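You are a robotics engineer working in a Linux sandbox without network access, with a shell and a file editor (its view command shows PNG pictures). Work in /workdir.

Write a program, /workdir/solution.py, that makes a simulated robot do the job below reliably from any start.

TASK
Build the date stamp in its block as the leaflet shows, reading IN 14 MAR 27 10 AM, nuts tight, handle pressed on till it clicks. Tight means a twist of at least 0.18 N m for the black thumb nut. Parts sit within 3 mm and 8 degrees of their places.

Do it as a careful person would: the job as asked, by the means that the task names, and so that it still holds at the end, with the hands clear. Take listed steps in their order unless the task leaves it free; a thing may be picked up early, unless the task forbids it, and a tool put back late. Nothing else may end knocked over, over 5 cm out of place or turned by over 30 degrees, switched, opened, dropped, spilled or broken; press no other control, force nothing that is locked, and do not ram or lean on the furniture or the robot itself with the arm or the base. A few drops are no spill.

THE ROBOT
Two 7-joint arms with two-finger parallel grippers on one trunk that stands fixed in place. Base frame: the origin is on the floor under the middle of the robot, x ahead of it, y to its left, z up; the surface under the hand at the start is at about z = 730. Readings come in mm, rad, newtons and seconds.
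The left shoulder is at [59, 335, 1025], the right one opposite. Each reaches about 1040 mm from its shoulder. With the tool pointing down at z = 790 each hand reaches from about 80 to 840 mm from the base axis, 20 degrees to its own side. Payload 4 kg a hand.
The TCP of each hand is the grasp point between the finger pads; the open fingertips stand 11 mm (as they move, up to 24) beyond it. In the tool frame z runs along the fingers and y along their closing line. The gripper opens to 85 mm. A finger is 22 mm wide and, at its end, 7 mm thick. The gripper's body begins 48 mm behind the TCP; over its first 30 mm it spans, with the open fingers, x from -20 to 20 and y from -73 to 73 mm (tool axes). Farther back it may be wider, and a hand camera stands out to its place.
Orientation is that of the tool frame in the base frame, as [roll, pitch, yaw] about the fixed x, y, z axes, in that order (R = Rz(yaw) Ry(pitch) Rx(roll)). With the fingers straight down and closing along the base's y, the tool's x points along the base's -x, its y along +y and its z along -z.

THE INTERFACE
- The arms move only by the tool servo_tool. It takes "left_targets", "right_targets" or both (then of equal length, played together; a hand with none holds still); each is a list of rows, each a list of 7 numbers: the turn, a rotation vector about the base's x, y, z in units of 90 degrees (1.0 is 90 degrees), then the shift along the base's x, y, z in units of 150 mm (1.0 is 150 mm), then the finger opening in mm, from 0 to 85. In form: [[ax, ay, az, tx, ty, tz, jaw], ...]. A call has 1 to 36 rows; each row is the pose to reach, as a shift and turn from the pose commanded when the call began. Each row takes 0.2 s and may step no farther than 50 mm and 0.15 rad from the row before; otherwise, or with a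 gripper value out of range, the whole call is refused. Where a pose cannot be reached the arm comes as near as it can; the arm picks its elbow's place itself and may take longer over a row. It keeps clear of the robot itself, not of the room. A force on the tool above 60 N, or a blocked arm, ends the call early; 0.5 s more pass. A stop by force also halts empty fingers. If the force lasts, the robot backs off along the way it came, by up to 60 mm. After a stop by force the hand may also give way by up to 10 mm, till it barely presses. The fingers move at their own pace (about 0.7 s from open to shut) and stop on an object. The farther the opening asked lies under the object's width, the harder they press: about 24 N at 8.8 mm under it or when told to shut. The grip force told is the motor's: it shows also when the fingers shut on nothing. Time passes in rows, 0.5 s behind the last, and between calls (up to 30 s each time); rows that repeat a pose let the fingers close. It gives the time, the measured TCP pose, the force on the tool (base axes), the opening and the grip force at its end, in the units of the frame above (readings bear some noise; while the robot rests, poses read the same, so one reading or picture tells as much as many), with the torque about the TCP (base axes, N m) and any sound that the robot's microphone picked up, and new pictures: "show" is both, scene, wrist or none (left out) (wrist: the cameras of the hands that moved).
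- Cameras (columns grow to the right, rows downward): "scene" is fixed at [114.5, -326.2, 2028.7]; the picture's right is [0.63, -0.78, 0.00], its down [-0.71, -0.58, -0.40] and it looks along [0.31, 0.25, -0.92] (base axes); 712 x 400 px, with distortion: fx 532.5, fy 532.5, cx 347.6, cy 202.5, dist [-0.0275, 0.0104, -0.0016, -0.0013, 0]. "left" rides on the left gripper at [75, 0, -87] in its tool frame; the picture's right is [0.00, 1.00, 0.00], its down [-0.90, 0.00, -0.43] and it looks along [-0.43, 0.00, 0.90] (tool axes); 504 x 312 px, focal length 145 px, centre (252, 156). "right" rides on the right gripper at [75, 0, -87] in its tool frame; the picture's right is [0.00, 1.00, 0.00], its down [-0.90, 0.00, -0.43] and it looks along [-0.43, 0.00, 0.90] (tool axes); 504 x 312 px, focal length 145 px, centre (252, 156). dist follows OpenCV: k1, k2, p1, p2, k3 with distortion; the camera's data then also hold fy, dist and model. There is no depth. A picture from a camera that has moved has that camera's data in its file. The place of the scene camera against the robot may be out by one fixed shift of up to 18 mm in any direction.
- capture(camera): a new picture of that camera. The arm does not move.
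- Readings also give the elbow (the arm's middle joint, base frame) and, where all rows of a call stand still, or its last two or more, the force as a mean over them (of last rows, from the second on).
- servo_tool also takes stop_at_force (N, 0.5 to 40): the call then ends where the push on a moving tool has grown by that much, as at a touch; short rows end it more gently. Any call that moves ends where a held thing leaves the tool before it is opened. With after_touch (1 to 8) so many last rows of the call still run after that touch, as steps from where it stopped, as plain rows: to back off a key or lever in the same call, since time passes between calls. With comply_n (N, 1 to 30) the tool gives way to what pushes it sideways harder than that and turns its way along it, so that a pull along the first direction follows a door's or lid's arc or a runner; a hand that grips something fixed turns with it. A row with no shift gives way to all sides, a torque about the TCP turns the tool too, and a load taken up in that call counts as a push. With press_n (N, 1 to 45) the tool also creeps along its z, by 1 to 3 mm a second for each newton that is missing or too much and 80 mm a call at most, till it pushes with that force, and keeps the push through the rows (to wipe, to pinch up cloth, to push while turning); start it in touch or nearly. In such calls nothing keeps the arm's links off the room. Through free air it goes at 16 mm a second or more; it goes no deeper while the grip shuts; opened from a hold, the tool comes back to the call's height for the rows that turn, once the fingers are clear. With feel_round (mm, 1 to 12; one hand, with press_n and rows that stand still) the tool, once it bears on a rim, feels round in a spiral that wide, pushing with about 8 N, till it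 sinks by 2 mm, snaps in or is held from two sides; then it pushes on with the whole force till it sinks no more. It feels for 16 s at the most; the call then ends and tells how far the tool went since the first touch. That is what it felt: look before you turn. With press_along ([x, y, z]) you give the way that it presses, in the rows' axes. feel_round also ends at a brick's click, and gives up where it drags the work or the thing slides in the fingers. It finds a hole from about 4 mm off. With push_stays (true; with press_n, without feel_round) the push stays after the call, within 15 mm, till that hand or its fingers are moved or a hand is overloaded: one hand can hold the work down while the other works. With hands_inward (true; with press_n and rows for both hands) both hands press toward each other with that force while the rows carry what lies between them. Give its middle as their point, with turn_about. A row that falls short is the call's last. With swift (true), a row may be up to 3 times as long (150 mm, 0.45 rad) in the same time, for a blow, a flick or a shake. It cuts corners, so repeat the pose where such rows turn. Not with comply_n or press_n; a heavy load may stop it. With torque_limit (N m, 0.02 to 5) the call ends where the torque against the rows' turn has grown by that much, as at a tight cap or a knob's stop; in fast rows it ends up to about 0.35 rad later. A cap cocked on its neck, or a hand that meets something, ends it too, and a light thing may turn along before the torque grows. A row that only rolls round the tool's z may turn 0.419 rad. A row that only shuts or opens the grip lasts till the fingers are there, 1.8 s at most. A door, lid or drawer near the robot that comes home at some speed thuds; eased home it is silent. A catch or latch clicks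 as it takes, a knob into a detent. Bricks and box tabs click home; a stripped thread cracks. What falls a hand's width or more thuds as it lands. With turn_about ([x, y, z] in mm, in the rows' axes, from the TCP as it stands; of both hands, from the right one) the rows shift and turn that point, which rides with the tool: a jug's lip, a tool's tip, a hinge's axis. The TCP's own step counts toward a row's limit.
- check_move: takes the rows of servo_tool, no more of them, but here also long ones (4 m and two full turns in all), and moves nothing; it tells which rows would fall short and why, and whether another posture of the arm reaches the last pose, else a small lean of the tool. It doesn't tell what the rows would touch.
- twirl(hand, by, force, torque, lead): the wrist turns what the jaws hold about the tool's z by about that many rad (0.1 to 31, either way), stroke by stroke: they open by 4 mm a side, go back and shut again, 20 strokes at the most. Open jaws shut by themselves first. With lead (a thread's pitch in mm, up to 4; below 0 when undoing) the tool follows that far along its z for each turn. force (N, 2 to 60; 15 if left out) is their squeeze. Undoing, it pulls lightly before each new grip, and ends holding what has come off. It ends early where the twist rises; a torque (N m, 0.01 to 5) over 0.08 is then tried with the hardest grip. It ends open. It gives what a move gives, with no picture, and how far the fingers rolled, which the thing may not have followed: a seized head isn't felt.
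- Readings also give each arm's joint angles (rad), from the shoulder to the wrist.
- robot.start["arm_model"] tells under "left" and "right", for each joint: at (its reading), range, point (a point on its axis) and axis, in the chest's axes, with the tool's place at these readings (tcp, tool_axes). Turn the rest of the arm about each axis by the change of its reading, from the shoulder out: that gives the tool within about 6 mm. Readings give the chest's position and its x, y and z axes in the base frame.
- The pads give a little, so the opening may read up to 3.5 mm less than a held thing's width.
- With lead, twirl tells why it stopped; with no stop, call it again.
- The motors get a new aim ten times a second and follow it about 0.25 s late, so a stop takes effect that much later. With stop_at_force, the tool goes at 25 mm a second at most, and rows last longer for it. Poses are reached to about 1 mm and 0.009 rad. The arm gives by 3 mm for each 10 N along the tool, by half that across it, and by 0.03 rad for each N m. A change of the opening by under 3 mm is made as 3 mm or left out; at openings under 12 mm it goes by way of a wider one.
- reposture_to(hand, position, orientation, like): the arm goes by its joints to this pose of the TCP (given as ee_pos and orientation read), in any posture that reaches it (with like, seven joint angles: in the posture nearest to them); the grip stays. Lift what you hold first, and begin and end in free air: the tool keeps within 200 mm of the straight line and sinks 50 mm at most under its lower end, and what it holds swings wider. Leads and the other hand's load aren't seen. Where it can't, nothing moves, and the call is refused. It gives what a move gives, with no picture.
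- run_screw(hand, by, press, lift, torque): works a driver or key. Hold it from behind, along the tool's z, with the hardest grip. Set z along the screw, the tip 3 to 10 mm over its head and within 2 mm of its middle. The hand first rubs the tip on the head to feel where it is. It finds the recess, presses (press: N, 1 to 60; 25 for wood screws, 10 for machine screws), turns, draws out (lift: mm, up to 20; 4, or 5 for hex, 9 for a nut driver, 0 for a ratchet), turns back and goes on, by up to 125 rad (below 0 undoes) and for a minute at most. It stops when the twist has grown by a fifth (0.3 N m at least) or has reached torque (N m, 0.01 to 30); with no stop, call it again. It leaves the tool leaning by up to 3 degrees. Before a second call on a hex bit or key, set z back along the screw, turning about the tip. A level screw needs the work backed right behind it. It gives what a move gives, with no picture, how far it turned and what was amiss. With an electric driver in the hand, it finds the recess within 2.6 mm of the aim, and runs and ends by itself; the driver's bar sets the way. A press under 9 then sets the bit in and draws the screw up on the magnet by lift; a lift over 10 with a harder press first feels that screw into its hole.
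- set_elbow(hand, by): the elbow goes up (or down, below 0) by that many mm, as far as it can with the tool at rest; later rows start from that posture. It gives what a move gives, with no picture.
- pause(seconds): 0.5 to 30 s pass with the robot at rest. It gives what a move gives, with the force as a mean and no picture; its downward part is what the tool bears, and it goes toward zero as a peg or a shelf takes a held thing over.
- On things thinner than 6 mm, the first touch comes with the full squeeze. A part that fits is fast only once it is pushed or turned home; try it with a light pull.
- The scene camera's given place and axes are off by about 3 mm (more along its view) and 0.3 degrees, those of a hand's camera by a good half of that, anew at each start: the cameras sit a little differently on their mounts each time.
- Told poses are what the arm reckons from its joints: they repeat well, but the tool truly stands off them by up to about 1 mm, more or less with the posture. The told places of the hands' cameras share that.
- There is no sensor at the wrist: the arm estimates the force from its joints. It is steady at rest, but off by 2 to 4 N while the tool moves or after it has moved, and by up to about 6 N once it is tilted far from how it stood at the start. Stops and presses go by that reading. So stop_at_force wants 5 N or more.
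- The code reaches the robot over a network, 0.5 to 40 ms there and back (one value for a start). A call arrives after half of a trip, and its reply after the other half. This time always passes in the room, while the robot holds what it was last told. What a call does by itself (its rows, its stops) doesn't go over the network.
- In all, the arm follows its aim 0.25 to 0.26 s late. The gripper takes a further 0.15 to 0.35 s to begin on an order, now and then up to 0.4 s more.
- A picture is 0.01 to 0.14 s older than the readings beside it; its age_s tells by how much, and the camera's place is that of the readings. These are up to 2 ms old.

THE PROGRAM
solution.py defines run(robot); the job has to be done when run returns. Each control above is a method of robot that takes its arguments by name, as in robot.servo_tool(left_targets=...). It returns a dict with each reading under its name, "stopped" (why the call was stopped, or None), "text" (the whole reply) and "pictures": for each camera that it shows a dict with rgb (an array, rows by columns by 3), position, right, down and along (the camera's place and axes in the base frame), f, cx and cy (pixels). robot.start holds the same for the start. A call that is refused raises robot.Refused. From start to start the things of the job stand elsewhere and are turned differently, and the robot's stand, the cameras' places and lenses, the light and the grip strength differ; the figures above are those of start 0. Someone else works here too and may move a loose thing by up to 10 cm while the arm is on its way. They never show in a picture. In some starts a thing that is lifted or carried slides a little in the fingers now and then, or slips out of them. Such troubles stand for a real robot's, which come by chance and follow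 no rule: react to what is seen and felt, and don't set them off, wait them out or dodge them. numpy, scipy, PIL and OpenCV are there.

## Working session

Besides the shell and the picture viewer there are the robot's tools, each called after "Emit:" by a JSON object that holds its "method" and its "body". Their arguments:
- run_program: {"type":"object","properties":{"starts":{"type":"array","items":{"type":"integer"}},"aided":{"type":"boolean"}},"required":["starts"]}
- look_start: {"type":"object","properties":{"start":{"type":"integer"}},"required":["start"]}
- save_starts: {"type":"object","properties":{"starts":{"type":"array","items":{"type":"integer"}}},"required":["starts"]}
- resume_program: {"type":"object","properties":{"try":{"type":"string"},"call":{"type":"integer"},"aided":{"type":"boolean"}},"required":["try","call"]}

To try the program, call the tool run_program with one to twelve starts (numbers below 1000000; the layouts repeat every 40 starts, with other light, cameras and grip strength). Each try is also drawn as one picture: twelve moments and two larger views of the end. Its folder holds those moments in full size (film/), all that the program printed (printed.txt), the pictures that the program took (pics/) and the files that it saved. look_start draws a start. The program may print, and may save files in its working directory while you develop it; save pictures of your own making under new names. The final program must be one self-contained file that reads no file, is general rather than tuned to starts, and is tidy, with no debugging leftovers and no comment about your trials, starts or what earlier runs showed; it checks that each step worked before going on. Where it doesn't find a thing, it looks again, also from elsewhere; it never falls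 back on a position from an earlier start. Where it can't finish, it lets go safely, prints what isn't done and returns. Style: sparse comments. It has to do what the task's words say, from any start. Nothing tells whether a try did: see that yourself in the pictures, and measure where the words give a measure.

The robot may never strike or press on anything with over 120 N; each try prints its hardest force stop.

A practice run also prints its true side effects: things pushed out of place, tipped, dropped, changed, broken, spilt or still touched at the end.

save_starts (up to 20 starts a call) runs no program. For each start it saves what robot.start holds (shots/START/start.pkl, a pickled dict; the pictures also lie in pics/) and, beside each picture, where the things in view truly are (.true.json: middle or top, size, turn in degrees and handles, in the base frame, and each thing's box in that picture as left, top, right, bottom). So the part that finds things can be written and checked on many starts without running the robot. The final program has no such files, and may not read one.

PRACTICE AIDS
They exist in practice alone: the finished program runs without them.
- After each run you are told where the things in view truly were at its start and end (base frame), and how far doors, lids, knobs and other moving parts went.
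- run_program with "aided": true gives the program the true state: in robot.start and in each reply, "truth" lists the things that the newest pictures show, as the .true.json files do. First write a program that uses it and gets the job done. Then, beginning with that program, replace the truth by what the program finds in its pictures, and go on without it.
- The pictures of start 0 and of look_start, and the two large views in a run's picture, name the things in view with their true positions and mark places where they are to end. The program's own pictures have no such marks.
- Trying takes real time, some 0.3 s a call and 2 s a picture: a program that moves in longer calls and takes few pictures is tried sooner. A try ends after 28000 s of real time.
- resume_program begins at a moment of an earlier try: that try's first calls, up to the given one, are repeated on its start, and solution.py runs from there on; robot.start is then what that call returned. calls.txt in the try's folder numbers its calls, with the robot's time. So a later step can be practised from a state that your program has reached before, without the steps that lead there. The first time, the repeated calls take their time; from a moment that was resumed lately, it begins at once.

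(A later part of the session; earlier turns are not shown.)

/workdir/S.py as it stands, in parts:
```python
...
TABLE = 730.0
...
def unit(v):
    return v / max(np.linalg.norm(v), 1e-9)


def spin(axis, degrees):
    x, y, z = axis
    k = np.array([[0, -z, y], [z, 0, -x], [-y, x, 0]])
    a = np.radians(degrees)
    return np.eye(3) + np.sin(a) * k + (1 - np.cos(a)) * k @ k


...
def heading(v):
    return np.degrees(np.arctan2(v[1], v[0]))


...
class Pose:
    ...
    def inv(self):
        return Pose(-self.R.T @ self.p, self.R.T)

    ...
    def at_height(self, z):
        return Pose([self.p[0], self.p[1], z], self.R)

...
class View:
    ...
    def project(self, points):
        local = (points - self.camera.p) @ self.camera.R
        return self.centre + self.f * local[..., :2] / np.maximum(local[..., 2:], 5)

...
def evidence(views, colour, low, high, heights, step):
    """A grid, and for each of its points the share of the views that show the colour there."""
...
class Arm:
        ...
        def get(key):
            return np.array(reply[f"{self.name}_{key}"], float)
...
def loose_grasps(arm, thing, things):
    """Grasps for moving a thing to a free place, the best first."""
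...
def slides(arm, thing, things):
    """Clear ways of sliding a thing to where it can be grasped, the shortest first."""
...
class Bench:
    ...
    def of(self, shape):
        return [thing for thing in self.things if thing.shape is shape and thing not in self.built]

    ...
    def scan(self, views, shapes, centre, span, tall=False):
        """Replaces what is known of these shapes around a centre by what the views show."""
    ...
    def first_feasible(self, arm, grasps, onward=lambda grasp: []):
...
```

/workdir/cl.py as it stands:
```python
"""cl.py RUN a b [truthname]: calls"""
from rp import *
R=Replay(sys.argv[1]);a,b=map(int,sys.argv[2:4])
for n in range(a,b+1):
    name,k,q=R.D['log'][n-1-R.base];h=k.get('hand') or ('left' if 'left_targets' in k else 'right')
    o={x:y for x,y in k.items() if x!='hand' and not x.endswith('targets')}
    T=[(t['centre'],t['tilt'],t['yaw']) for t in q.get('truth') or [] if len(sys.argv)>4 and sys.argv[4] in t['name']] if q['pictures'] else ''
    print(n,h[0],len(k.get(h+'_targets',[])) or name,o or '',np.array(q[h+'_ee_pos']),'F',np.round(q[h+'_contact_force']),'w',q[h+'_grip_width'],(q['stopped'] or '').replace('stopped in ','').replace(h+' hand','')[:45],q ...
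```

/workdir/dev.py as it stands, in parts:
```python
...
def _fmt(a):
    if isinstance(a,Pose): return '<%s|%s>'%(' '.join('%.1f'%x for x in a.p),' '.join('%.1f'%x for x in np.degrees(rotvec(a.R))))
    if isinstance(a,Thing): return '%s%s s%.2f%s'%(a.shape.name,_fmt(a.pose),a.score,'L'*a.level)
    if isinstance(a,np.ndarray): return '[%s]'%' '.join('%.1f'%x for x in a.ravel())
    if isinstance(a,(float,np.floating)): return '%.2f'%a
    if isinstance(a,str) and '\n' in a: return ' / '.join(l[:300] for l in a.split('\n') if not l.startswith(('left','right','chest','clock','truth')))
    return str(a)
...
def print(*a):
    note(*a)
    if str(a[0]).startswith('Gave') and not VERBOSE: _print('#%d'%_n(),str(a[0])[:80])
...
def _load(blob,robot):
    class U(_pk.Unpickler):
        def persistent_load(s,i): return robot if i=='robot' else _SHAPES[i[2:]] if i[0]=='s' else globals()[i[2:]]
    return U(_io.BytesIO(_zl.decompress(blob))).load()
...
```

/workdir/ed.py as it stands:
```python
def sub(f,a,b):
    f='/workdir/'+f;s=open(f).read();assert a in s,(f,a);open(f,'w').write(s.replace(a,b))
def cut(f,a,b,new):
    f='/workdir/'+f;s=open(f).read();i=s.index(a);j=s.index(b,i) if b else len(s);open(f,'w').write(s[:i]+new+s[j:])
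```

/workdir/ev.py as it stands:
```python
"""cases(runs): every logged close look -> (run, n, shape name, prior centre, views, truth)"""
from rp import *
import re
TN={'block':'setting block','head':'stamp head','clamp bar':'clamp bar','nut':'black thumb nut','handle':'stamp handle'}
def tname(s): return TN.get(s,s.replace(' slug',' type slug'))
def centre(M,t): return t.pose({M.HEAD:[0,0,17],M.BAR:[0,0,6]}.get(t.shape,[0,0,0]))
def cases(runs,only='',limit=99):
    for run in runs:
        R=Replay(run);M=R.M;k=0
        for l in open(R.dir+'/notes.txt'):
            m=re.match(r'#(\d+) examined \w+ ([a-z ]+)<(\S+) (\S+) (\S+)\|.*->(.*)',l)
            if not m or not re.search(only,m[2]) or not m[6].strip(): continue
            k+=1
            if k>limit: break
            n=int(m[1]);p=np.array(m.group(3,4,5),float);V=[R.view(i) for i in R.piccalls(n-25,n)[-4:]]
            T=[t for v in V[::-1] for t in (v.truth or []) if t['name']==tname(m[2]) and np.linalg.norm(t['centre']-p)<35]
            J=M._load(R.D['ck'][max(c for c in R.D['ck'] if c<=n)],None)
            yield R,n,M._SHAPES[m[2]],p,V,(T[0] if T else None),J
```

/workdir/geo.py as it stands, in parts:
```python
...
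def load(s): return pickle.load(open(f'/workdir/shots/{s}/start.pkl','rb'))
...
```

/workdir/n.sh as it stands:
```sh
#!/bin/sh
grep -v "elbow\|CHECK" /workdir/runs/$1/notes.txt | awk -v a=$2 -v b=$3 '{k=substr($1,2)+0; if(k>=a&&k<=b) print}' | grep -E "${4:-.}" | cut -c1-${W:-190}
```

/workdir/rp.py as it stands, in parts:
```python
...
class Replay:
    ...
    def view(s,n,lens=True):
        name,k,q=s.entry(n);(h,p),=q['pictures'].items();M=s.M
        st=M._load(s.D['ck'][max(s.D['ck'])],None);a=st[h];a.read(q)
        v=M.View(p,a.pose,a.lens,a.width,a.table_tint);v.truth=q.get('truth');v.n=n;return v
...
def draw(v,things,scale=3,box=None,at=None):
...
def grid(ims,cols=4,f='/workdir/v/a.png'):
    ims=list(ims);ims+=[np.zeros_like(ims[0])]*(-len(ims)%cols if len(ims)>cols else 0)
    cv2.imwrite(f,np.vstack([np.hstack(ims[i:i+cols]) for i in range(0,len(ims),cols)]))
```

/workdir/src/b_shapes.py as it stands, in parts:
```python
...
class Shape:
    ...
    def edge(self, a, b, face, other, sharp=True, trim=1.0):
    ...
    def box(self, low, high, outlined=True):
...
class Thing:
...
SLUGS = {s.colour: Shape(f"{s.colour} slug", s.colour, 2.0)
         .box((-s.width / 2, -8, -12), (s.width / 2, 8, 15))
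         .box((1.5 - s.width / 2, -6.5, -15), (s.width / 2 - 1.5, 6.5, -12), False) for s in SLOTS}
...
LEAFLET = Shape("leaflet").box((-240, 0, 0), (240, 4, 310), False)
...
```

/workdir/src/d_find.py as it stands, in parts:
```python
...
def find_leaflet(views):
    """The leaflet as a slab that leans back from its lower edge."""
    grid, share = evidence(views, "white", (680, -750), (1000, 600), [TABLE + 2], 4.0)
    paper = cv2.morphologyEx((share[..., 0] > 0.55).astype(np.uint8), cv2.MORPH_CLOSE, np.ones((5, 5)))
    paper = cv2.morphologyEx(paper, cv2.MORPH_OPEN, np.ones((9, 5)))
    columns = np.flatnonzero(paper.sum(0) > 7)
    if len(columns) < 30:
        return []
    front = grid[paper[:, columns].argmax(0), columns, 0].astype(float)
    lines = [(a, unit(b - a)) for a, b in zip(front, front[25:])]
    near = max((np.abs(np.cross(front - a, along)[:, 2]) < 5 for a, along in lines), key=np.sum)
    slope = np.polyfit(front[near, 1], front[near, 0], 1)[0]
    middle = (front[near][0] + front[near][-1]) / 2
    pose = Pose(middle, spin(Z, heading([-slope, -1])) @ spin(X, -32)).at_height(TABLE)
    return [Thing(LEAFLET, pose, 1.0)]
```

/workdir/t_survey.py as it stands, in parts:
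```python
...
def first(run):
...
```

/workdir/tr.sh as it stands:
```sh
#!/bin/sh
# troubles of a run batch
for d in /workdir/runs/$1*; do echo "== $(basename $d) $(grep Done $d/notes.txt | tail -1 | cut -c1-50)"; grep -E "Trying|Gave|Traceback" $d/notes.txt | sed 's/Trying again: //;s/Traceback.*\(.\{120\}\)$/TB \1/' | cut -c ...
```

Emit:
{"method": "run_program", "body": {"starts": [79,43,44,46,122,161,207,250,291,332], "aided": true}}

```text
start 79: the program ran to its end; ended at 1570 s after 716 calls; force stops 0; side effects: none; picture: runs/031_start79/film.png
truly, at the start (base frame, mm): setting block middle [717.0, -190.0, 740.0], turned -90.0 degrees; stamp head middle [667.0, -365.0, 763.0], turned -106.0 degrees; red type slug middle [707.0, -2.0, 753.0], turned -1.0 degrees; white type slug middle [771.0, -19.0, 753.0], turned -12.0 degrees; yellow type slug middle [615.0, 11.0, 740.0], turned -51.0 degrees; blue type slug middle [758.0, -78.0, 738.0], turned 141.0 degrees; green type slug middle [721.0, -76.0, 738.0], turned 18.0 degrees; orange type slug middle [603.0, 58.0, 737.0], turned -25.0 degrees; clamp bar middle [766.0, -383.0, 756.0], turned -89.0 degrees; black thumb nut middle [605.0, -341.0, 744.0], turned -9.0 degrees; black thumb nut middle [604.0, -429.0, 744.0], turned 148.0 degrees; stamp handle middle [700.0, -504.0, 754.0], turned 174.0 degrees; stamp board middle [697.0, -422.0, 738.0], turned -86.0 degrees; orange type slug middle [675.0, 40.0, 753.0], turned -90.0 degrees; yellow type slug middle [675.0, 112.0, 753.0], turned -90.0 degrees; type case middle [707.0, 40.0, 739.0], turned -90.0 degrees
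truly, at the end (base frame, mm): setting block middle [717.0, -190.0, 740.0], turned -90.0 degrees; stamp head middle [717.0, -190.0, 769.0], turned -90.0 degrees; orange type slug middle [717.0, -233.0, 759.0], turned -90.0 degrees; clamp bar middle [717.0, -190.0, 784.0], turned 90.0 degrees; black thumb nut middle [717.0, -129.0, 788.0], turned -113.0 degrees; black thumb nut middle [717.0, -251.0, 788.0], turned -2.0 degrees; stamp handle middle [717.0, -190.0, 817.0], turned 93.0 degrees; yellow t-shirt middle [680.0, 445.0, 762.0], its own corners (two of the hem, then the upper outer ends) [[601.0, 440.0, 731.0], [673.0, 449.0, 731.0], [729.0, 346.0, 731.0], [625.0, 521.0, 731.0]], the middle of its top edge [763.0, 422.0, 735.0], 21% lying open; stamp board middle [697.0, -422.0, 738.0], turned -86.0 degrees
last: #715 Done: the handle. retries 0

start 43: the program ran to its end; ended at 825 s after 516 calls; force stops 0; side effects: none; picture: runs/031_start43/film.png
truly, at the start (base frame, mm): setting block middle [669.0, -119.0, 740.0], turned 6.0 degrees; stamp head middle [679.0, -455.0, 767.0], turned -159.0 degrees; red type slug middle [563.0, 150.0, 738.0], turned 90.0 degrees; white type slug middle [666.0, 186.0, 753.0], turned 2.0 degrees; yellow type slug middle [558.0, 31.0, 738.0], turned -94.0 degrees; blue type slug middle [753.0, 32.0, 738.0], turned -108.0 degrees; green type slug middle [556.0, 119.0, 736.0], turned 42.0 degrees; orange type slug middle [744.0, 214.0, 737.0], turned 40.0 degrees; clamp bar middle [577.0, -319.0, 748.0], turned 55.0 degrees; black thumb nut middle [720.0, -260.0, 736.0], turned -59.0 degrees; black thumb nut middle [756.0, -359.0, 741.0], turned -74.0 degrees; stamp handle middle [565.0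, -445.0, 750.0], turned -108.0 degrees; orange type slug middle [625.0, 90.0, 753.0], turned -90.0 degrees; yellow type slug middle [625.0, 162.0, 753.0], turned -90.0 degrees; stamp board middle [656.0, -383.0, 738.0], turned -90.0 degrees; type case middle [657.0, 90.0, 739.0], turned -90.0 degrees
truly, at the end (base frame, mm): setting block middle [669.0, -119.0, 740.0], turned 6.0 degrees; stamp head middle [669.0, -118.0, 769.0], turned 6.0 degrees; red type slug middle [625.0, -124.0, 759.0], turned 6.0 degrees; white type slug middle [641.0, -121.0, 759.0], turned 6.0 degrees; yellow type slug middle [660.0, -119.0, 759.0], turned 6.0 degrees; blue type slug middle [837.0, 59.0, 738.0], turned -107.0 degrees; green type slug middle [556.0, 118.0, 736.0], turned -17.0 degrees; orange type slug middle [744.0, 214.0, 737.0], turned 40.0 degrees; clamp bar middle [576.0, -319.0, 748.0], turned 56.0 degrees; black thumb nut middle [720.0, -260.0, 736.0], turned -59.0 degrees; black thumb nut middle [756.0, -359.0, 741.0], turned -74.0 degrees; stamp handle middle [565.0, -445.0, 751.0], turned -109.0 degrees; yellow t-shirt middle [630.0, 495.0, 762.0], its own corners (two of the hem, then the upper outer ends) [[551.0, 490.0, 731.0], [623.0, 499.0, 731.0], [679.0, 396.0, 731.0], [575.0, 571.0, 731.0]], the middle of its top edge [713.0, 472.0, 735.0], 21% lying open; stamp board middle [656.0, -383.0, 738.0], turned -90.0 degrees
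#515 Gave up (the blue slug was not found). Not done: the slug 27, the slug 10, the s
last: #329 Done: the slug MAR. retries 1

start 44: the program ran to its end; ended at 1738 s after 815 calls; force stops 0; side effects: none; picture: runs/031_start44/film.png
truly, at the start (base frame, mm): setting block middle [574.0, -31.0, 740.0], turned -170.0 degrees; stamp head middle [612.0, -220.0, 771.0], turned -90.0 degrees; red type slug middle [697.0, 169.0, 736.0], turned 21.0 degrees; white type slug middle [606.0, 164.0, 753.0], turned -90.0 degrees; yellow type slug middle [711.0, 296.0, 738.0], turned -79.0 degrees; blue type slug middle [619.0, 338.0, 753.0], turned 49.0 degrees; green type slug middle [514.0, 259.0, 736.0], turned -164.0 degrees; orange type slug middle [548.0, 152.0, 753.0], turned -174.0 degrees; clamp bar middle [672.0, -220.0, 756.0], turned -90.0 degrees; black thumb nut middle [503.0, -165.0, 738.0], turned 160.0 degrees; black thumb nut middle [556.0, -179.0, 744.0], turned -7.0 degrees; stamp handle middle [532.0, -269.0, 753.0], turned 82.0 degrees; yellow type slug middle [575.0, 312.0, 753.0], turned -90.0 degrees; orange type slug middle [575.0, 240.0, 753.0], turned -90.0 degrees; white type slug middle [639.0, 276.0, 753.0], turned -90.0 degrees; type case middle [607.0, 240.0, 739.0], turned -90.0 degrees
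truly, at the end (base frame, mm): setting block middle [574.0, -31.0, 740.0], turned -170.0 degrees; stamp head middle [573.0, -31.0, 769.0], turned -170.0 degrees; clamp bar middle [574.0, -31.0, 784.0], turned 10.0 degrees; black thumb nut middle [513.0, -41.0, 788.0], turned -107.0 degrees; black thumb nut middle [634.0, -20.0, 788.0], turned 138.0 degrees; stamp handle middle [574.0, -31.0, 817.0], turned -11.0 degrees; yellow t-shirt middle [580.0, 644.0, 762.0], its own corners (two of the hem, then the upper outer ends) [[501.0, 640.0, 731.0], [573.0, 649.0, 731.0], [629.0, 546.0, 731.0], [525.0, 721.0, 731.0]], the middle of its top edge [664.0, 622.0, 735.0], 21% lying open; yellow type slug middle [575.0, 312.0, 753.0], turned -90.0 degrees; orange type slug middle [575.0, 240.0, 753.0], turned -90.0 degrees; white type slug middle [639.0, 276.0, 753.0], turned -90.0 degrees; type case middle [607.0, 240.0, 739.0], turned -90.0 degrees; stamp board middle [607.0, -220.0, 738.0], turned -90.0 degrees; green type slug middle [639.0, 204.0, 753.0], turned -90.0 degrees
last: #814 Done: the handle. retries 1

start 46: the program ran to its end; ended at 1691 s after 794 calls; force stops 0; side effects: none; picture: runs/031_start46/film.png
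truly, at the start (base frame, mm): setting block middle [606.0, -81.0, 740.0], turned 88.0 degrees; stamp head middle [584.0, -305.0, 764.0], turned -167.0 degrees; red type slug middle [692.0, 35.0, 745.0], turned 50.0 degrees; white type slug middle [761.0, 146.0, 738.0], turned -102.0 degrees; yellow type slug middle [695.0, 150.0, 753.0], turned -89.0 degrees; blue type slug middle [601.0, 49.0, 753.0], turned 90.0 degrees; green type slug middle [585.0, 177.0, 745.0], turned -157.0 degrees; orange type slug middle [660.0, 224.0, 753.0], turned -21.0 degrees; clamp bar middle [582.0, -421.0, 748.0], turned 27.0 degrees; black thumb nut middle [570.0, -248.0, 744.0], turned 10.0 degrees; black thumb nut middle [573.0, -366.0, 741.0], turned 129.0 degrees; stamp handle middle [755.0, -408.0, 749.0], turned -19.0 degrees; yellow type slug middle [629.0, 221.0, 753.0], turned -89.0 degrees; orange type slug middle [631.0, 149.0, 753.0], turned -89.0 degrees; white type slug middle [694.0, 186.0, 753.0], turned -89.0 degrees; type case middle [663.0, 149.0, 739.0], turned -89.0 degrees
truly, at the end (base frame, mm): setting block middle [517.0, -93.0, 740.0], turned 105.0 degrees; stamp head middle [518.0, -93.0, 769.0], turned 105.0 degrees; orange type slug middle [506.0, -51.0, 759.0], turned 105.0 degrees; clamp bar middle [518.0, -94.0, 784.0], turned -75.0 degrees; black thumb nut middle [534.0, -152.0, 788.0], turned 93.0 degrees; black thumb nut middle [502.0, -34.0, 788.0], turned 96.0 degrees; stamp handle middle [518.0, -94.0, 816.0], turned -65.0 degrees; yellow t-shirt middle [630.0, 545.0, 762.0], its own corners (two of the hem, then the upper outer ends) [[551.0, 540.0, 731.0], [623.0, 549.0, 731.0], [679.0, 446.0, 731.0], [575.0, 621.0, 731.0]], the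 middle of its top edge [713.0, 522.0, 735.0], 21% lying open; stamp board middle [669.0, -315.0, 738.0], turned -83.0 degrees; yellow type slug middle [629.0, 221.0, 753.0], turned -89.0 degrees
last: #792 Done: the handle. retries 0

start 122: the program ran to its end; ended at 1463 s after 696 calls; force stops 0; side effects: none; picture: runs/031_start122/film.png
truly, at the start (base frame, mm): setting block middle [661.0, -77.0, 740.0], turned -92.0 degrees; stamp head middle [605.0, -356.0, 771.0], turned 95.0 degrees; red type slug middle [544.0, 183.0, 753.0], turned -153.0 degrees; white type slug middle [705.0, 136.0, 738.0], turned 86.0 degrees; yellow type slug middle [609.0, 67.0, 753.0], turned -13.0 degrees; blue type slug middle [608.0, 118.0, 753.0], turned -32.0 degrees; green type slug middle [639.0, 212.0, 753.0], turned -90.0 degrees; orange type slug middle [702.0, 40.0, 738.0], turned 86.0 degrees; clamp bar middle [513.0, -320.0, 748.0], turned 126.0 degrees; black thumb nut middle [545.0, -248.0, 744.0], turned -87.0 degrees; black thumb nut middle [713.0, -394.0, 741.0], turned 46.0 degrees; stamp handle middle [487.0, -471.0, 745.0], turned 36.0 degrees; yellow type slug middle [575.0, 212.0, 753.0], turned -90.0 degrees; orange type slug middle [575.0, 140.0, 753.0], turned -90.0 degrees; white type slug middle [639.0, 176.0, 753.0], turned -90.0 degrees; stamp board middle [607.0, -312.0, 738.0], turned -87.0 degrees
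truly, at the end (base frame, mm): setting block middle [661.0, -77.0, 740.0], turned -92.0 degrees; stamp head middle [661.0, -77.0, 769.0], turned -92.0 degrees; red type slug middle [663.0, -33.0, 759.0], turned -93.0 degrees; white type slug middle [662.0, -49.0, 759.0], turned -92.0 degrees; yellow type slug middle [662.0, -69.0, 759.0], turned -92.0 degrees; blue type slug middle [661.0, -89.0, 759.0], turned -92.0 degrees; green type slug middle [660.0, -105.0, 759.0], turned -92.0 degrees; orange type slug middle [660.0, -121.0, 759.0], turned -92.0 degrees; clamp bar middle [661.0, -77.0, 784.0], turned -92.0 degrees; black thumb nut middle [663.0, -16.0, 788.0], turned 147.0 degrees; black thumb nut middle [659.0, -138.0, 788.0], turned -16.0 degrees; stamp handle middle [661.0, -77.0, 817.0], turned 155.0 degrees; yellow t-shirt middle [580.0, 545.0, 762.0], its own corners (two of the hem, then the upper outer ends) [[501.0, 540.0, 731.0], [573.0, 549.0, 731.0], [629.0, 446.0, 731.0], [525.0, 621.0, 731.0]], the middle of its top edge [663.0, 522.0, 735.0], 21% lying open; stamp board middle [607.0, -312.0, 738.0], turned -87.0 degrees; yellow type slug middle [575.0, 212.0, 753.0], turned -90.0 degrees; orange type slug middle [575.0, 140.0, 753.0], turned -90.0 degrees
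last: #695 Done: the handle. retries 0

start 161: the program ran to its end; ended at 1561 s after 717 calls; force stops 0; side effects: none; picture: runs/031_start161/film.png
truly, at the start (base frame, mm): setting block middle [689.0, -93.0, 740.0], turned 83.0 degrees; stamp head middle [627.0, -251.0, 767.0], turned 117.0 degrees; red type slug middle [655.0, 122.0, 753.0], turned 13.0 degrees; white type slug middle [732.0, 137.0, 745.0], turned 91.0 degrees; yellow type slug middle [659.0, 64.0, 753.0], turned 42.0 degrees; blue type slug middle [665.0, 234.0, 753.0], turned -171.0 degrees; green type slug middle [727.0, 15.0, 738.0], turned 22.0 degrees; orange type slug middle [597.0, -25.0, 745.0], turned 136.0 degrees; clamp bar middle [761.0, -348.0, 745.0], turned 90.0 degrees; black thumb nut middle [567.0, -261.0, 744.0], turned 28.0 degrees; black thumb nut middle [695.0, -388.0, 744.0], turned 121.0 degrees; stamp handle middle [622.0, -372.0, 753.0], turned -33.0 degrees; orange type slug middle [625.0, 140.0, 753.0], turned -90.0 degrees; yellow type slug middle [625.0, 212.0, 753.0], turned -90.0 degrees; stamp board middle [657.0, -320.0, 738.0], turned -90.0 degrees; type case middle [657.0, 140.0, 739.0], turned -90.0 degrees
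truly, at the end (base frame, mm): setting block middle [689.0, -93.0, 740.0], turned 83.0 degrees; stamp head middle [689.0, -93.0, 769.0], turned 82.0 degrees; red type slug middle [683.0, -138.0, 759.0], turned 82.0 degrees; white type slug middle [685.0, -122.0, 759.0], turned 82.0 degrees; yellow type slug middle [688.0, -102.0, 759.0], turned 82.0 degrees; blue type slug middle [690.0, -82.0, 759.0], turned 83.0 degrees; green type slug middle [692.0, -66.0, 759.0], turned 83.0 degrees; orange type slug middle [694.0, -50.0, 759.0], turned 82.0 degrees; clamp bar middle [689.0, -94.0, 784.0], turned 83.0 degrees; black thumb nut middle [681.0, -154.0, 788.0], turned 76.0 degrees; black thumb nut middle [697.0, -33.0, 788.0], turned 89.0 degrees; stamp handle middle [689.0, -94.0, 817.0], turned 46.0 degrees; yellow t-shirt middle [630.0, 544.0, 762.0], its own corners (two of the hem, then the upper outer ends) [[551.0, 540.0, 731.0], [623.0, 549.0, 731.0], [679.0, 446.0, 731.0], [575.0, 621.0, 731.0]], the middle of its top edge [714.0, 522.0, 735.0], 21% lying open; stamp board middle [657.0, -320.0, 738.0], turned -90.0 degrees; yellow type slug middle [625.0, 212.0, 753.0], turned -90.0 degrees
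last: #715 Done: the handle. retries 0

start 207: the program ran to its end; ended at 1764 s after 856 calls; force stops 0; side effects: none; picture: runs/031_start207/film.png
truly, at the start (base frame, mm): setting block middle [639.0, -24.0, 740.0], turned 11.0 degrees; stamp head middle [654.0, -148.0, 765.0], turned 74.0 degrees; red type slug middle [755.0, 218.0, 738.0], turned 85.0 degrees; white type slug middle [659.0, 350.0, 745.0], turned -108.0 degrees; yellow type slug middle [655.0, 143.0, 753.0], turned -99.0 degrees; blue type slug middle [750.0, 245.0, 738.0], turned 91.0 degrees; green type slug middle [654.0, 224.0, 753.0], turned 80.0 degrees; orange type slug middle [751.0, 325.0, 737.0], turned 43.0 degrees; clamp bar middle [732.0, -231.0, 756.0], turned -87.0 degrees; black thumb nut middle [655.0, -306.0, 744.0], turned -64.0 degrees; black thumb nut middle [582.0, -238.0, 744.0], turned -54.0 degrees; stamp handle middle [575.0, -305.0, 750.0], turned -167.0 degrees; orange type slug middle [625.0, 240.0, 753.0], turned -90.0 degrees; yellow type slug middle [625.0, 312.0, 753.0], turned -90.0 degrees; type case middle [657.0, 240.0, 739.0], turned -90.0 degrees; white type slug middle [689.0, 276.0, 753.0], turned -90.0 degrees
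truly, at the end (base frame, mm): setting block middle [619.0, -27.0, 740.0], turned 11.0 degrees; stamp head middle [618.0, -28.0, 769.0], turned 11.0 degrees; orange type slug middle [661.0, -19.0, 759.0], turned 11.0 degrees; clamp bar middle [618.0, -28.0, 784.0], turned -169.0 degrees; black thumb nut middle [559.0, -40.0, 788.0], turned -110.0 degrees; black thumb nut middle [678.0, -16.0, 788.0], turned -78.0 degrees; stamp handle middle [618.0, -28.0, 817.0], turned -23.0 degrees; yellow t-shirt middle [630.0, 645.0, 762.0], its own corners (two of the hem, then the upper outer ends) [[551.0, 640.0, 731.0], [623.0, 649.0, 731.0], [679.0, 546.0, 731.0], [575.0, 721.0, 731.0]], the middle of its top edge [713.0, 622.0, 735.0], 21% lying open; yellow type slug middle [625.0, 312.0, 753.0], turned -90.0 degrees; orange type slug middle [625.0, 240.0, 753.0], turned -90.0 degrees; white type slug middle [689.0, 276.0, 753.0], turned -90.0 degrees; type case middle [657.0, 240.0, 739.0], turned -90.0 degrees; stamp board middle [667.0, -234.0, 738.0], turned -87.0 degrees
last: #854 Done: the handle. retries 2

start 250: the program ran to its end; ended at 1718 s after 822 calls; force stops 0; side effects: none; picture: runs/031_start250/film.png
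truly, at the start (base frame, mm): setting block middle [582.0, -15.0, 740.0], turned 179.0 degrees; stamp head middle [617.0, -265.0, 771.0], turned -86.0 degrees; red type slug middle [647.0, 57.0, 738.0], turned -29.0 degrees; white type slug middle [617.0, 323.0, 737.0], turned -79.0 degrees; yellow type slug middle [549.0, 96.0, 753.0], turned -68.0 degrees; blue type slug middle [697.0, 277.0, 737.0], turned -10.0 degrees; green type slug middle [543.0, 230.0, 753.0], turned 151.0 degrees; orange type slug middle [543.0, 152.0, 753.0], turned 107.0 degrees; clamp bar middle [677.0, -260.0, 756.0], turned -86.0 degrees; black thumb nut middle [562.0, -187.0, 744.0], turned -36.0 degrees; black thumb nut middle [522.0, -287.0, 744.0], turned 53.0 degrees; stamp handle middle [515.0, -393.0, 745.0], turned -98.0 degrees; stamp board middle [612.0, -265.0, 738.0], turned -86.0 degrees; yellow type slug middle [575.0, 262.0, 753.0], turned -90.0 degrees; orange type slug middle [575.0, 190.0, 753.0], turned -90.0 degrees; white type slug middle [639.0, 226.0, 753.0], turned -90.0 degrees
truly, at the end (base frame, mm): setting block middle [582.0, -15.0, 740.0], turned 179.0 degrees; stamp head middle [582.0, -15.0, 769.0], turned 179.0 degrees; white type slug middle [610.0, -15.0, 759.0], turned 180.0 degrees; yellow type slug middle [590.0, -15.0, 759.0], turned 180.0 degrees; blue type slug middle [570.0, -15.0, 759.0], turned 179.0 degrees; green type slug middle [554.0, -15.0, 759.0], turned 179.0 degrees; orange type slug middle [538.0, -15.0, 759.0], turned 179.0 degrees; clamp bar middle [582.0, -14.0, 784.0], turned -1.0 degrees; black thumb nut middle [643.0, -15.0, 788.0], turned 122.0 degrees; black thumb nut middle [521.0, -14.0, 788.0], turned -147.0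 degrees; stamp handle middle [582.0, -14.0, 817.0], turned 31.0 degrees; yellow t-shirt middle [580.0, 595.0, 762.0], its own corners (two of the hem, then the upper outer ends) [[501.0, 590.0, 731.0], [573.0, 599.0, 731.0], [629.0, 496.0, 731.0], [525.0, 671.0, 731.0]], the middle of its top edge [663.0, 572.0, 735.0], 21% lying open; yellow type slug middle [575.0, 262.0, 753.0], turned -90.0 degrees; stamp board middle [612.0, -265.0, 738.0], turned -86.0 degrees; orange type slug middle [575.0, 190.0, 753.0], turned -90.0 degrees; white type slug middle [639.0, 226.0, 753.0], turned -90.0 degrees
last: #821 Done: the handle. retries 4

start 291: the program ran to its end; ended at 1503 s after 705 calls; force stops 0; side effects: none; picture: runs/031_start291/film.png
truly, at the start (base frame, mm): setting block middle [604.0, -18.0, 740.0], turned 14.0 degrees; stamp head middle [598.0, -284.0, 771.0], turned -84.0 degrees; red type slug middle [592.0, 138.0, 753.0], turned 12.0 degrees; white type slug middle [657.0, 233.0, 753.0], turned -98.0 degrees; yellow type slug middle [679.0, 198.0, 745.0], turned 45.0 degrees; blue type slug middle [615.0, 318.0, 737.0], turned -129.0 degrees; green type slug middle [627.0, 264.0, 753.0], turned -92.0 degrees; orange type slug middle [677.0, 147.0, 745.0], turned 77.0 degrees; clamp bar middle [643.0, -188.0, 750.0], turned 90.0 degrees; black thumb nut middle [509.0, -243.0, 744.0], turned 63.0 degrees; black thumb nut middle [705.0, -168.0, 736.0], turned -137.0 degrees; stamp handle middle [810.0, -370.0, 745.0], turned 30.0 degrees; orange type slug middle [560.0, 195.0, 753.0], turned -92.0 degrees; yellow type slug middle [563.0, 267.0, 753.0], turned -92.0 degrees; white type slug middle [625.0, 228.0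, 753.0], turned -92.0 degrees; green type slug middle [623.0, 157.0, 753.0], turned -92.0 degrees
truly, at the end (base frame, mm): setting block middle [604.0, -18.0, 740.0], turned 14.0 degrees; stamp head middle [604.0, -18.0, 769.0], turned 14.0 degrees; white type slug middle [576.0, -25.0, 759.0], turned 14.0 degrees; yellow type slug middle [596.0, -21.0, 759.0], turned 14.0 degrees; blue type slug middle [615.0, -16.0, 759.0], turned 14.0 degrees; green type slug middle [631.0, -11.0, 759.0], turned 14.0 degrees; orange type slug middle [646.0, -7.0, 759.0], turned 14.0 degrees; clamp bar middle [604.0, -19.0, 784.0], turned 14.0 degrees; black thumb nut middle [663.0, -3.0, 788.0], turned 29.0 degrees; black thumb nut middle [545.0, -33.0, 788.0], turned -152.0 degrees; stamp handle middle [604.0, -19.0, 817.0], turned -68.0 degrees; yellow t-shirt middle [580.0, 595.0, 762.0], its own corners (two of the hem, then the upper outer ends) [[501.0, 590.0, 731.0], [573.0, 599.0, 731.0], [629.0, 496.0, 731.0], [525.0, 671.0, 731.0]], the middle of its top edge [663.0, 572.0, 735.0], 21% lying open; yellow type slug middle [562.0, 267.0, 753.0], turned -92.0 degrees; stamp board middle [593.0, -284.0, 738.0], turned -84.0 degrees; orange type slug middle [560.0, 195.0, 753.0], turned -92.0 degrees; white type slug middle [625.0, 229.0, 753.0], turned -92.0 degrees
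last: #704 Done: the handle. retries 0

start 332: the program ran to its end; ended at 1725 s after 842 calls; force stops 0; side effects: none; picture: runs/031_start332/film.png
truly, at the start (base frame, mm): setting block middle [616.0, 6.0, 740.0], turned -26.0 degrees; stamp head middle [620.0, -143.0, 763.0], turned -155.0 degrees; red type slug middle [725.0, 347.0, 745.0], turned 42.0 degrees; white type slug middle [626.0, 113.0, 738.0], turned 3.0 degrees; yellow type slug middle [745.0, 292.0, 740.0], turned 180.0 degrees; blue type slug middle [658.0, 376.0, 737.0], turned -119.0 degrees; green type slug middle [553.0, 231.0, 736.0], turned -21.0 degrees; orange type slug middle [755.0, 153.0, 737.0], turned 36.0 degrees; clamp bar middle [672.0, -324.0, 749.0], turned -105.0 degrees; black thumb nut middle [566.0, -131.0, 744.0], turned 131.0 degrees; black thumb nut middle [602.0, -223.0, 744.0], turned 55.0 degrees; stamp handle middle [585.0, -306.0, 753.0], turned -49.0 degrees; yellow type slug middle [625.0, 312.0, 753.0], turned -90.0 degrees; orange type slug middle [625.0, 240.0, 753.0], turned -90.0 degrees; white type slug middle [689.0, 276.0, 753.0], turned -90.0 degrees; type case middle [657.0, 240.0, 739.0], turned -90.0 degrees
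truly, at the end (base frame, mm): setting block middle [616.0, 6.0, 740.0], turned -26.0 degrees; stamp head middle [617.0, 5.0, 769.0], turned -26.0 degrees; red type slug middle [576.0, 25.0, 759.0], turned -27.0 degrees; orange type slug middle [656.0, -13.0, 759.0], turned -26.0 degrees; clamp bar middle [617.0, 5.0, 784.0], turned -26.0 degrees; black thumb nut middle [562.0, 32.0, 788.0], turned 64.0 degrees; black thumb nut middle [671.0, -21.0, 788.0], turned 61.0 degrees; stamp handle middle [617.0, 5.0, 817.0], turned -66.0 degrees; yellow t-shirt middle [630.0, 645.0, 762.0], its own corners (two of the hem, then the upper outer ends) [[551.0, 640.0, 731.0], [623.0, 649.0, 731.0], [679.0, 546.0, 731.0], [575.0, 721.0, 731.0]], the middle of its top edge [713.0, 622.0, 735.0], 21% lying open; yellow type slug middle [625.0, 312.0, 753.0], turned -90.0 degrees; orange type slug middle [625.0, 240.0, 753.0], turned -90.0 degrees; white type slug middle [689.0, 276.0, 753.0], turned -90.0 degrees; type case middle [657.0, 240.0, 739.0], turned -90.0 degrees; stamp board middle [658.0, -221.0, 738.0], turned -91.0 degrees
last: #841 Done: the handle. retries 3
```

```bash
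cd /workdir && export OMP_NUM_THREADS=1; ./tr.sh 031 6 | grep -v "^== .*handle.$" ; W=170 ./n.sh 031_start43 325 520; python cl.py 031_start43 329 372 "blue type slug" | grep show | cut -c1-200
```

```text
#111 the right arm did not arrive (stopped in row 16 (right hand): the held thing left the tool; the commanded pose is now the measured one)
#112 the head slipped out of the fingers.
#73 the head slipped out of the fingers.
#250 the white slug slipped out of the fingers.
#425 the blue slug slipped out of the fingers.
#489 the green slug slipped out of the fingers.
#482 the orange slug slipped out of the fingers.
#575 the clamp bar slipped out of the fingers.
#665 the nut slipped out of the fingers.
== 031_start43 #329 Done: the slug MAR.
#71 the head slipped out of the fingers.
#515 TB , in choose //     raise GiveUp(f"the {shape.name} was not found") // <run_path>.GiveUp: the blue slug was not found // 
#515 Gave up (the blue slug was not found). Not done: the slug 27, the slug 10, the slug AM, the clamp bar, the left nut, the right nut, tig
#401 the green slug slipped out of the fingers.
#329 confirm yellow slug <-0.3 0.2 0.2|0.1 1.6 -1.5> 0.47 True 0.33 0.10
#329 head <-0.2 0.1 -0.0|0.0 0.0 -0.1> 0.81
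#329 Done: the slug MAR.
#338 examined left blue slug<753.1 32.7 738.0|-59.3 82.9 -82.9> s0.73L ->
#515 Traceback (most recent call last): //   File "solution.py", line 1792, in _retry2 //     try: _retry(self,step,*a) //          ~~~~~~^^^^^^^^^^^^^^ //   File "soluti
#515 Gave up (the blue slug was not found). Not done: the slug 27, the slug 10, the slug AM, the clamp bar, the left nut, the right nut, tightening the left nut, tighteni
329 r 1 {'show': 'wrist'} [ 676.7 -117.7  799.1] F [0. 0. 2.] w 84.8   [([753.0, 32.0, 738.0], 90, -108.0)]
332 l 1 {'show': 'wrist'} [722.8  45.6 790.7] F [0. 2. 0.] w 85.1   [([837.0, 59.0, 738.0], 90, -107.0)]
334 l 1 {'show': 'wrist'} [723.3  45.7 782.3] F [-0.  2. -0.] w 85.1   [([837.0, 59.0, 738.0], 90, -107.0)]
336 l 1 {'show': 'wrist'} [723.   46.3 791.1] F [ 0.  2. -0.] w 85.1   [([837.0, 59.0, 738.0], 90, -107.0)]
338 l 1 {'show': 'wrist'} [723.3  45.7 790.7] F [-1.  1.  1.] w 85.1   [([837.0, 59.0, 738.0], 90, -107.0)]
340 l 1 {'show': 'wrist'} [721.8  65.5 852.4] F [0. 1. 1.] w 85.1   [([837.0, 59.0, 738.0], 90, -107.0)]
342 l 1 {'show': 'wrist'} [721.4  64.2 852.3] F [1. 1. 2.] w 85.1   [([837.0, 59.0, 738.0], 90, -107.0)]
344 l 1 {'show': 'wrist'} [707.9  34.3 852.4] F [1. 2. 1.] w 85.1   [([837.0, 59.0, 738.0], 90, -107.0)]
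346 l 1 {'show': 'wrist'} [708.1  33.8 852. ] F [-1.  2. -0.] w 85.1   [([837.0, 59.0, 738.0], 90, -107.0)]
348 l 1 {'show': 'wrist'} [499.8 274.7 880.3] F [-0.  1. -0.] w 85.1   [([837.0, 59.0, 738.0], 90, -107.0)]
350 l 1 {'show': 'wrist'} [499.9 144.9 880.4] F [-1.  0. -0.] w 85.1   [([837.0, 59.0, 738.0], 90, -107.0)]
352 l 1 {'show': 'wrist'} [499.9  14.9 880.7] F [0. 1. 1.] w 85.1   [([837.0, 59.0, 738.0], 90, -107.0)]
354 l 1 {'show': 'wrist'} [ 499.5 -115.2  880.6] F [ 0.  2. -1.] w 85.1   [([837.0, 59.0, 738.0], 90, -107.0)]
356 l 1 {'show': 'wrist'} [636.2 -76.4 880.4] F [-0.  1. -0.] w 85.1   [([837.0, 59.0, 738.0], 90, -107.0)]
358 l 1 {'show': 'wrist'} [690.   14.7 880.3] F [ 0.  1. -0.] w 85.1   [([837.0, 59.0, 738.0], 90, -107.0)]
360 l 1 {'show': 'wrist'} [690.  145.2 880.2] F [ 1. -0.  0.] w 85.1   [([837.0, 59.0, 738.0], 90, -107.0)]
362 l 1 {'show': 'wrist'} [690.3 275.2 880.3] F [-0.  1.  1.] w 85.1   [([837.0, 59.0, 738.0], 90, -107.0)]
365 r 1 {'show': 'wrist'} [ 499.1 -244.8  879. ] F [ 2. -0.  0.] w 84.8   [([837.0, 59.0, 738.0], 90, -107.0)]
367 r 1 {'show': 'wrist'} [ 499.7 -375.3  879.4] F [1. 0. 1.] w 84.8   [([837.0, 59.0, 738.0], 90, -107.0)]
369 r 1 {'show': 'wrist'} [ 499.8 -505.2  878.9] F [1. 1. 1.] w 84.8   [([837.0, 59.0, 738.0], 90, -107.0)]
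371 r 1 {'show': 'wrist'} [ 499.8 -635.2  879.3] F [-0.  2.  1.] w 84.8   [([837.0, 59.0, 738.0], 90, -107.0)]
```

```bash
cd /workdir && export OMP_NUM_THREADS=1; cat > t_a.py <<'E'
from rp import *
R=Replay('031_start43',329);M=R.M
st=M._load(R.D['ck'][329],None)
for t in st['things']:
    if t.shape in (M.LEAFLET,M.CASE): print(M._fmt(t))
leaf=[t for t in st['things'] if t.shape is M.LEAFLET][0]
print(leaf.pose.inv()([837,59,738]))
print([ (t['name'],{k:v for k,v in t.items() if k!='name'}) for t in R.D['log'][339][2]['truth'] if 'leaf' in t['name']])
ims=[]
for n in (340,342,344,346,358,360):
    v=R.view(n);im=draw(v,[],1)
    u=v.project(np.array([837,59,738.]));cv2.circle(im,tuple(u.astype(int).tolist()),14,(255,0,255),1);ims.append(im)
grid(ims,3)
E
python t_a.py
```

```text
leaflet<840.0 -182.0 730.0|-25.9 23.7 -82.5> s1.00
type case<657.9 90.5 734.0|-0.0 0.0 -90.0> s0.81L
[-240.31   11.47   16.6 ]
[]
```

View /workdir/v/a.png

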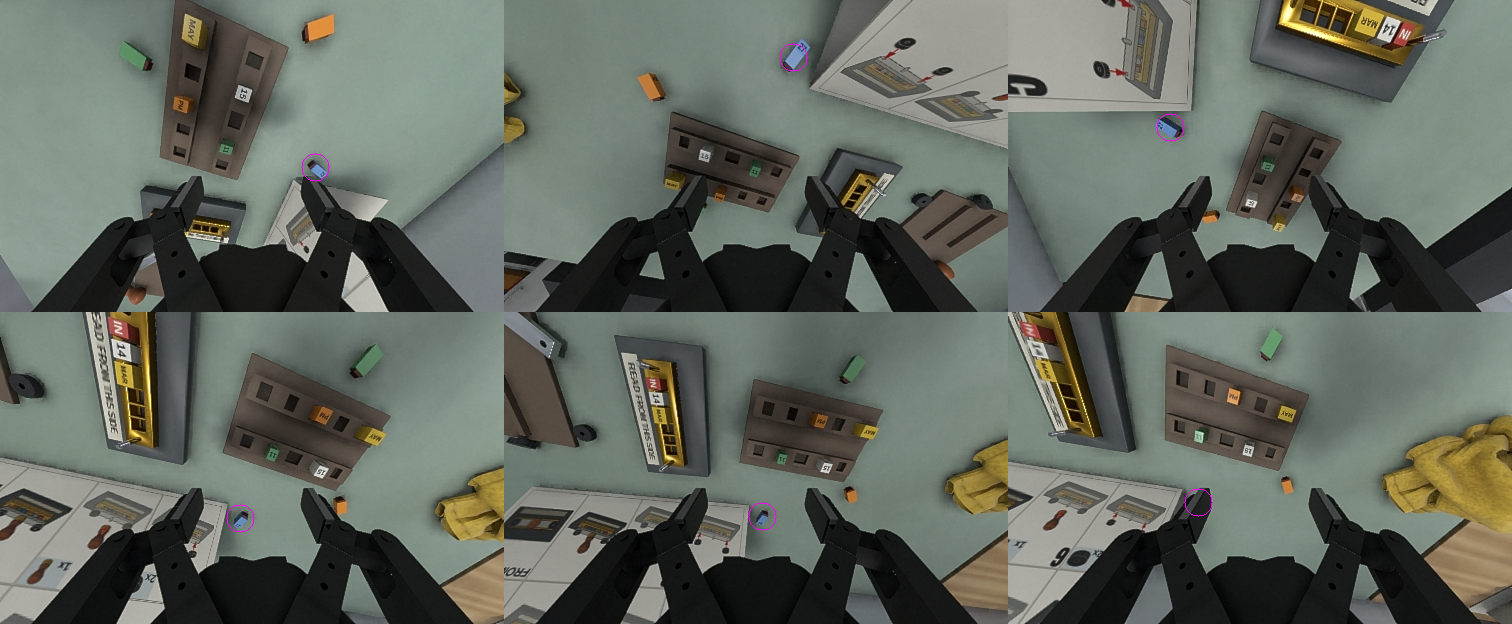

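```bash
cd /workdir && export OMP_NUM_THREADS=1; cat > t_a.py <<'E'
import json,glob,pickle
for f in sorted(glob.glob('shots/*/pics/*scene*.true.json'))[:4]:
    d=json.load(open(f));d=d if isinstance(d,list) else d.get('things',d)
    print(f,[t for t in d if 'leaf' in t['name']])
E
python t_a.py; cat t_survey.py; grep -n "leaflet\|LEAFLET" src/*.py | cut -c1-170
```

```text
shots/0/pics/000_scene.true.json []
shots/1/pics/000_scene.true.json []
shots/10/pics/000_scene.true.json []
shots/11/pics/000_scene.true.json []
"""first survey of runs against the truth"""
from ev import *
def first(run):
    R=Replay(run);M=R.M;M.VERBOSE=False;M.RESUME=None
    class Rb: start=R.start;Refused=Exception
    J=M.Job(Rb);ns=R.piccalls(1,80)[:16];views=[];T={}
    for arm in (J.left,J.right):
        own=[]
        for n in ns:
            q=R.entry(n)[2]
            if arm.name not in q['pictures']: continue
            arm.read(q);v=M.View(q['pictures'][arm.name],arm.pose,M.LENS,arm.width,arm.table_tint);own.append(v)
            if arm.table_tint is None: arm.table_tint=v.table_tint
            for t in q.get('truth') or []: T[t['name'],tuple(t['centre'])]=t
        arm.own=own
    J.photograph=lambda arm,poses:arm.own
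    J.survey(J.missing());return R,M,J,J.left.own+J.right.own,list(T.values())
if __name__=='__main__':
  for run in sys.argv[1:]:
    run=os.path.basename(run)
    if not os.path.exists('runs/'+run+'/log.pkl'): continue
    try: R,M,J,V,T=first(run)
    except Exception as e: print(run,'ERR',repr(e)[:80]);continue
    s=[];nm=lambda t:{'board':'stamp board','type case':'type case'}.get(t.shape.name) or tname(t.shape.name)
    for t in J.things:
        if t.shape is M.LEAFLET: continue
        d=min([np.linalg.norm((centre(M,t)-x['centre'])[:2 if t.shape in(M.CASE,M.TRAY) else 3]) for x in T if x['name']==nm(t)]+[999])
        if d>8: s.append('JUNK %s %s s%.2f d%d'%(t.shape.name,t.pose.p.round(),t.score,d))
        if t.shape is M.TRAY and t.pose.R[1,0]>0: s.append('board flipped')
    for x in T:
        if any(w in x['name'] for w in('slug','stamp','nut','clamp','block','case')) and not any(nm(t)==x['name'] and np.linalg.norm(centre(M,t)-x['centre'])<15 for t in J.things): s.append('miss %s %s'%(x['name'],x['centre']))
    print(run,'; '.join(s),'' if J.of(M.LEAFLET) else 'NO LEAFLET',flush=True)
src/b_shapes.py:137:LEAFLET = Shape("leaflet").box((-240, 0, 0), (240, 4, 310), False)
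src/b_shapes.py:138:LEAFLET.boxes = [(np.array([-240, -8, -10]), np.array([240, 120, 310]))]
src/d_find.py:55:        if other.shape in (LEAFLET, HEAD):
src/d_find.py:290:def find_leaflet(views):
src/d_find.py:291:    """The leaflet as a slab that leans back from its lower edge."""
src/d_find.py:304:    return [Thing(LEAFLET, pose, 1.0)]
src/g_hands.py:125:        if not self.of(LEAFLET):
src/g_hands.py:126:            self.things += find_leaflet(views)
src/g_hands.py:139:            hiding = [t for t in self.things if t.shape in (CASE, BLOCK, LEAFLET) or t in self.built]
src/g_hands.py:177:        for neighbour in [t for t in self.things if t.shape not in (shape, BLOCK, CASE, TRAY, LEAFLET, HEAD, BAR)]:
```

```bash
cd /workdir && export OMP_NUM_THREADS=1; cat > t_a.py <<'E'
from t_survey import *
import cv2
for run in sys.argv[1:]:
    run=os.path.basename(run)
    R,M,J,V,T=first(run)
    grid_, share = M.evidence(V, "white", (680, -750), (1000, 600), [M.TABLE + 2], 4.0)
    paper = cv2.morphologyEx((share[..., 0] > 0.55).astype(np.uint8), cv2.MORPH_CLOSE, np.ones((5, 5)))
    paper = cv2.morphologyEx(paper, cv2.MORPH_OPEN, np.ones((9, 5)))
    columns = np.flatnonzero(paper.sum(0) > 7)
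    front = grid_[paper[:, columns].argmax(0), columns, 0].astype(float)
    lines = [(a, M.unit(b - a)) for a, b in zip(front, front[25:])]
    near = max((np.abs(np.cross(front - a, along)[:, 2]) < 5 for a, along in lines), key=np.sum)
    L=J.of(M.LEAFLET)[0]
    print(run,M._fmt(L.pose.p),round(M.heading(L.pose.R[:,0])),round(np.linalg.norm(front[near][0]-front[near][-1])),[ (t['centre'],t.get('size'),t.get('turn')) for t in T if 'leaf' in t['name']][:1],flush=True)
E
python t_a.py runs/031_* runs/029_start{0,8,9,13,21,36}
```

```text
031_start122 [774.0 -18.0 730.0] -91 416 [([867.0, -19.0, 863.0], [420.0, 193.0, 265.0], None)]
031_start161 [834.0 -132.0 730.0] -101 411 [([925.0, -146.0, 863.0], [420.0, 193.0, 265.0], None)]
031_start207 [788.0 58.0 730.0] -90 416 [([879.0, 57.0, 863.0], [420.0, 193.0, 265.0], None)]
031_start250 [760.0 -92.0 730.0] -90 420 [([849.0, -92.0, 863.0], [420.0, 193.0, 265.0], None)]
031_start291 [754.0 -58.0 730.0] -87 416 [([847.0, -54.0, 863.0], [420.0, 193.0, 265.0], None)]
031_start332 [808.0 116.0 730.0] -92 420 [([896.0, 110.0, 863.0], [420.0, 193.0, 265.0], None)]
031_start43 [840.0 -182.0 730.0] -85 417 [([929.0, -175.0, 863.0], [420.0, 193.0, 265.0], None)]
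031_start44 [774.0 12.0 730.0] -90 420 [([862.0, 13.0, 863.0], [420.0, 193.0, 265.0], None)]
031_start46 [820.0 -78.0 730.0] -93 417 [([910.0, -82.0, 863.0], [420.0, 193.0, 265.0], None)]
031_start79 [854.0 -244.0 730.0] -102 273 [([958.0, -192.0, 863.0], [420.0, 193.0, 265.0], None)]
029_start0 [756.0 14.0 730.0] -91 416 [([849.0, 12.0, 863.0], [420.0, 193.0, 265.0], None)]
029_start8 [766.0 54.0 730.0] -92 416 [([859.0, 51.0, 863.0], [420.0, 193.0, 265.0], None)]
029_start9 [876.0 -18.0 730.0] -87 417 [([966.0, -14.0, 863.0], [420.0, 193.0, 265.0], None)]
029_start13 [790.0 -104.0 730.0] -91 412 [([881.0, -107.0, 863.0], [420.0, 193.0, 265.0], None)]
029_start21 [828.0 -190.0 730.0] -97 420 [([917.0, -202.0, 863.0], [420.0, 193.0, 265.0], None)]
029_start36 [778.0 -138.0 730.0] -81 412 [([869.0, -127.0, 863.0], [420.0, 193.0, 265.0], None)]
```

```bash
cd /workdir && export OMP_NUM_THREADS=1; cat > t_b.py <<'E'
from ed import *
sub('src/b_shapes.py','''box((-240, 0, 0), (240, 4, 310), False)
LEAFLET.boxes = [(np.array([-240, -8, -10]), np.array([240, 120, 310]))]''','''box((-214, 0, 0), (214, 4, 310), False)
LEAFLET.boxes = [(np.array([-214, -8, -10]), np.array([214, 120, 310]))]''')
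cut('src/d_find.py','    middle = (front[near][0]','','''    R = spin(Z, heading([-slope, -1])) @ spin(X, -32)
    ends = front[near][0] - 209 * R[:, 0], front[near][-1] + 209 * R[:, 0]
    return [Thing(LEAFLET, Pose(middle, R).at_height(TABLE), 1.0) for middle in ends]
''')
sub('src/d_find.py','"""The leaflet as a slab that leans back from its lower edge."""','"""The leaflet as two slabs that lean back, one from each end of what shows of its lower edge."""')
E
python t_b.py; cat > t_a.py <<'E'
from t_survey import *
for run in ('031_start79','031_start43'):
    R,M,J,V,T=first(run);print([M._fmt(t) for t in J.of(M.LEAFLET)])
L=J.of(M.LEAFLET)
st=M._load(R.D['ck'][329],None);J.__dict__.update(st)
J.things=[t for t in J.things if t.shape is not M.LEAFLET]+L
views=[R.view(n) for n in (340,342,344,346)]
sh=M.SLUGS['blue'];J.scan(views,[sh],np.array([753,32,738.]),150,True)
print([M._fmt(t) for t in J.of(sh)])
b=J.of(sh)[0]
for a in (J.left,J.right):
    g=M.loose_grasps(a,b,J.things);print(a.name,len(g),[(round(x.cost),M._fmt(x.tool)) for x in g[:2]],bool(J.first_feasible(a,g)),[M._fmt(p) for p in M.slides(a,b,J.things)][:4])
E
python t_a.py; tail -c 200 src/d_find.py | cat -A | tail -3
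```

```text
['leaflet<870.1 -173.3 730.0|-23.1 28.3 -98.7> s1.00', 'leaflet<837.9 -314.7 730.0|-23.1 28.3 -98.7> s1.00']
['leaflet<837.3 -181.8 730.0|-25.9 23.7 -82.5> s1.00', 'leaflet<842.7 -182.2 730.0|-25.9 23.7 -82.5> s1.00']
['blue slug<837.2 58.9 739.5|76.7 56.2 56.2> s0.76L']
left 12 [(23, '<827.3 62.0 757.8|23.5 152.4 -5.4>'), (23, '<827.3 62.0 757.8|169.7 -26.1 39.2>')] True ['[20.0 0.0 0.0]', '[18.8 6.8 0.0]', '[15.3 12.9 0.0]', '[10.0 17.3 0.0]']
right 5 [(30, '<823.7 60.6 759.2|-166.2 21.1 -57.4>'), (38, '<817.9 62.1 759.2|-166.2 21.1 -57.4>')] True ['[20.0 0.0 0.0]', '[18.8 6.8 0.0]', '[15.3 12.9 0.0]', '[10.0 17.3 0.0]']
 heading([-slope, -1])) @ spin(X, -32)$
    ends = front[near][0] - 209 * R[:, 0], front[near][-1] + 209 * R[:, 0]$
    return [Thing(LEAFLET, Pose(middle, R).at_height(TABLE), 1.0) for middle in ends]$
```

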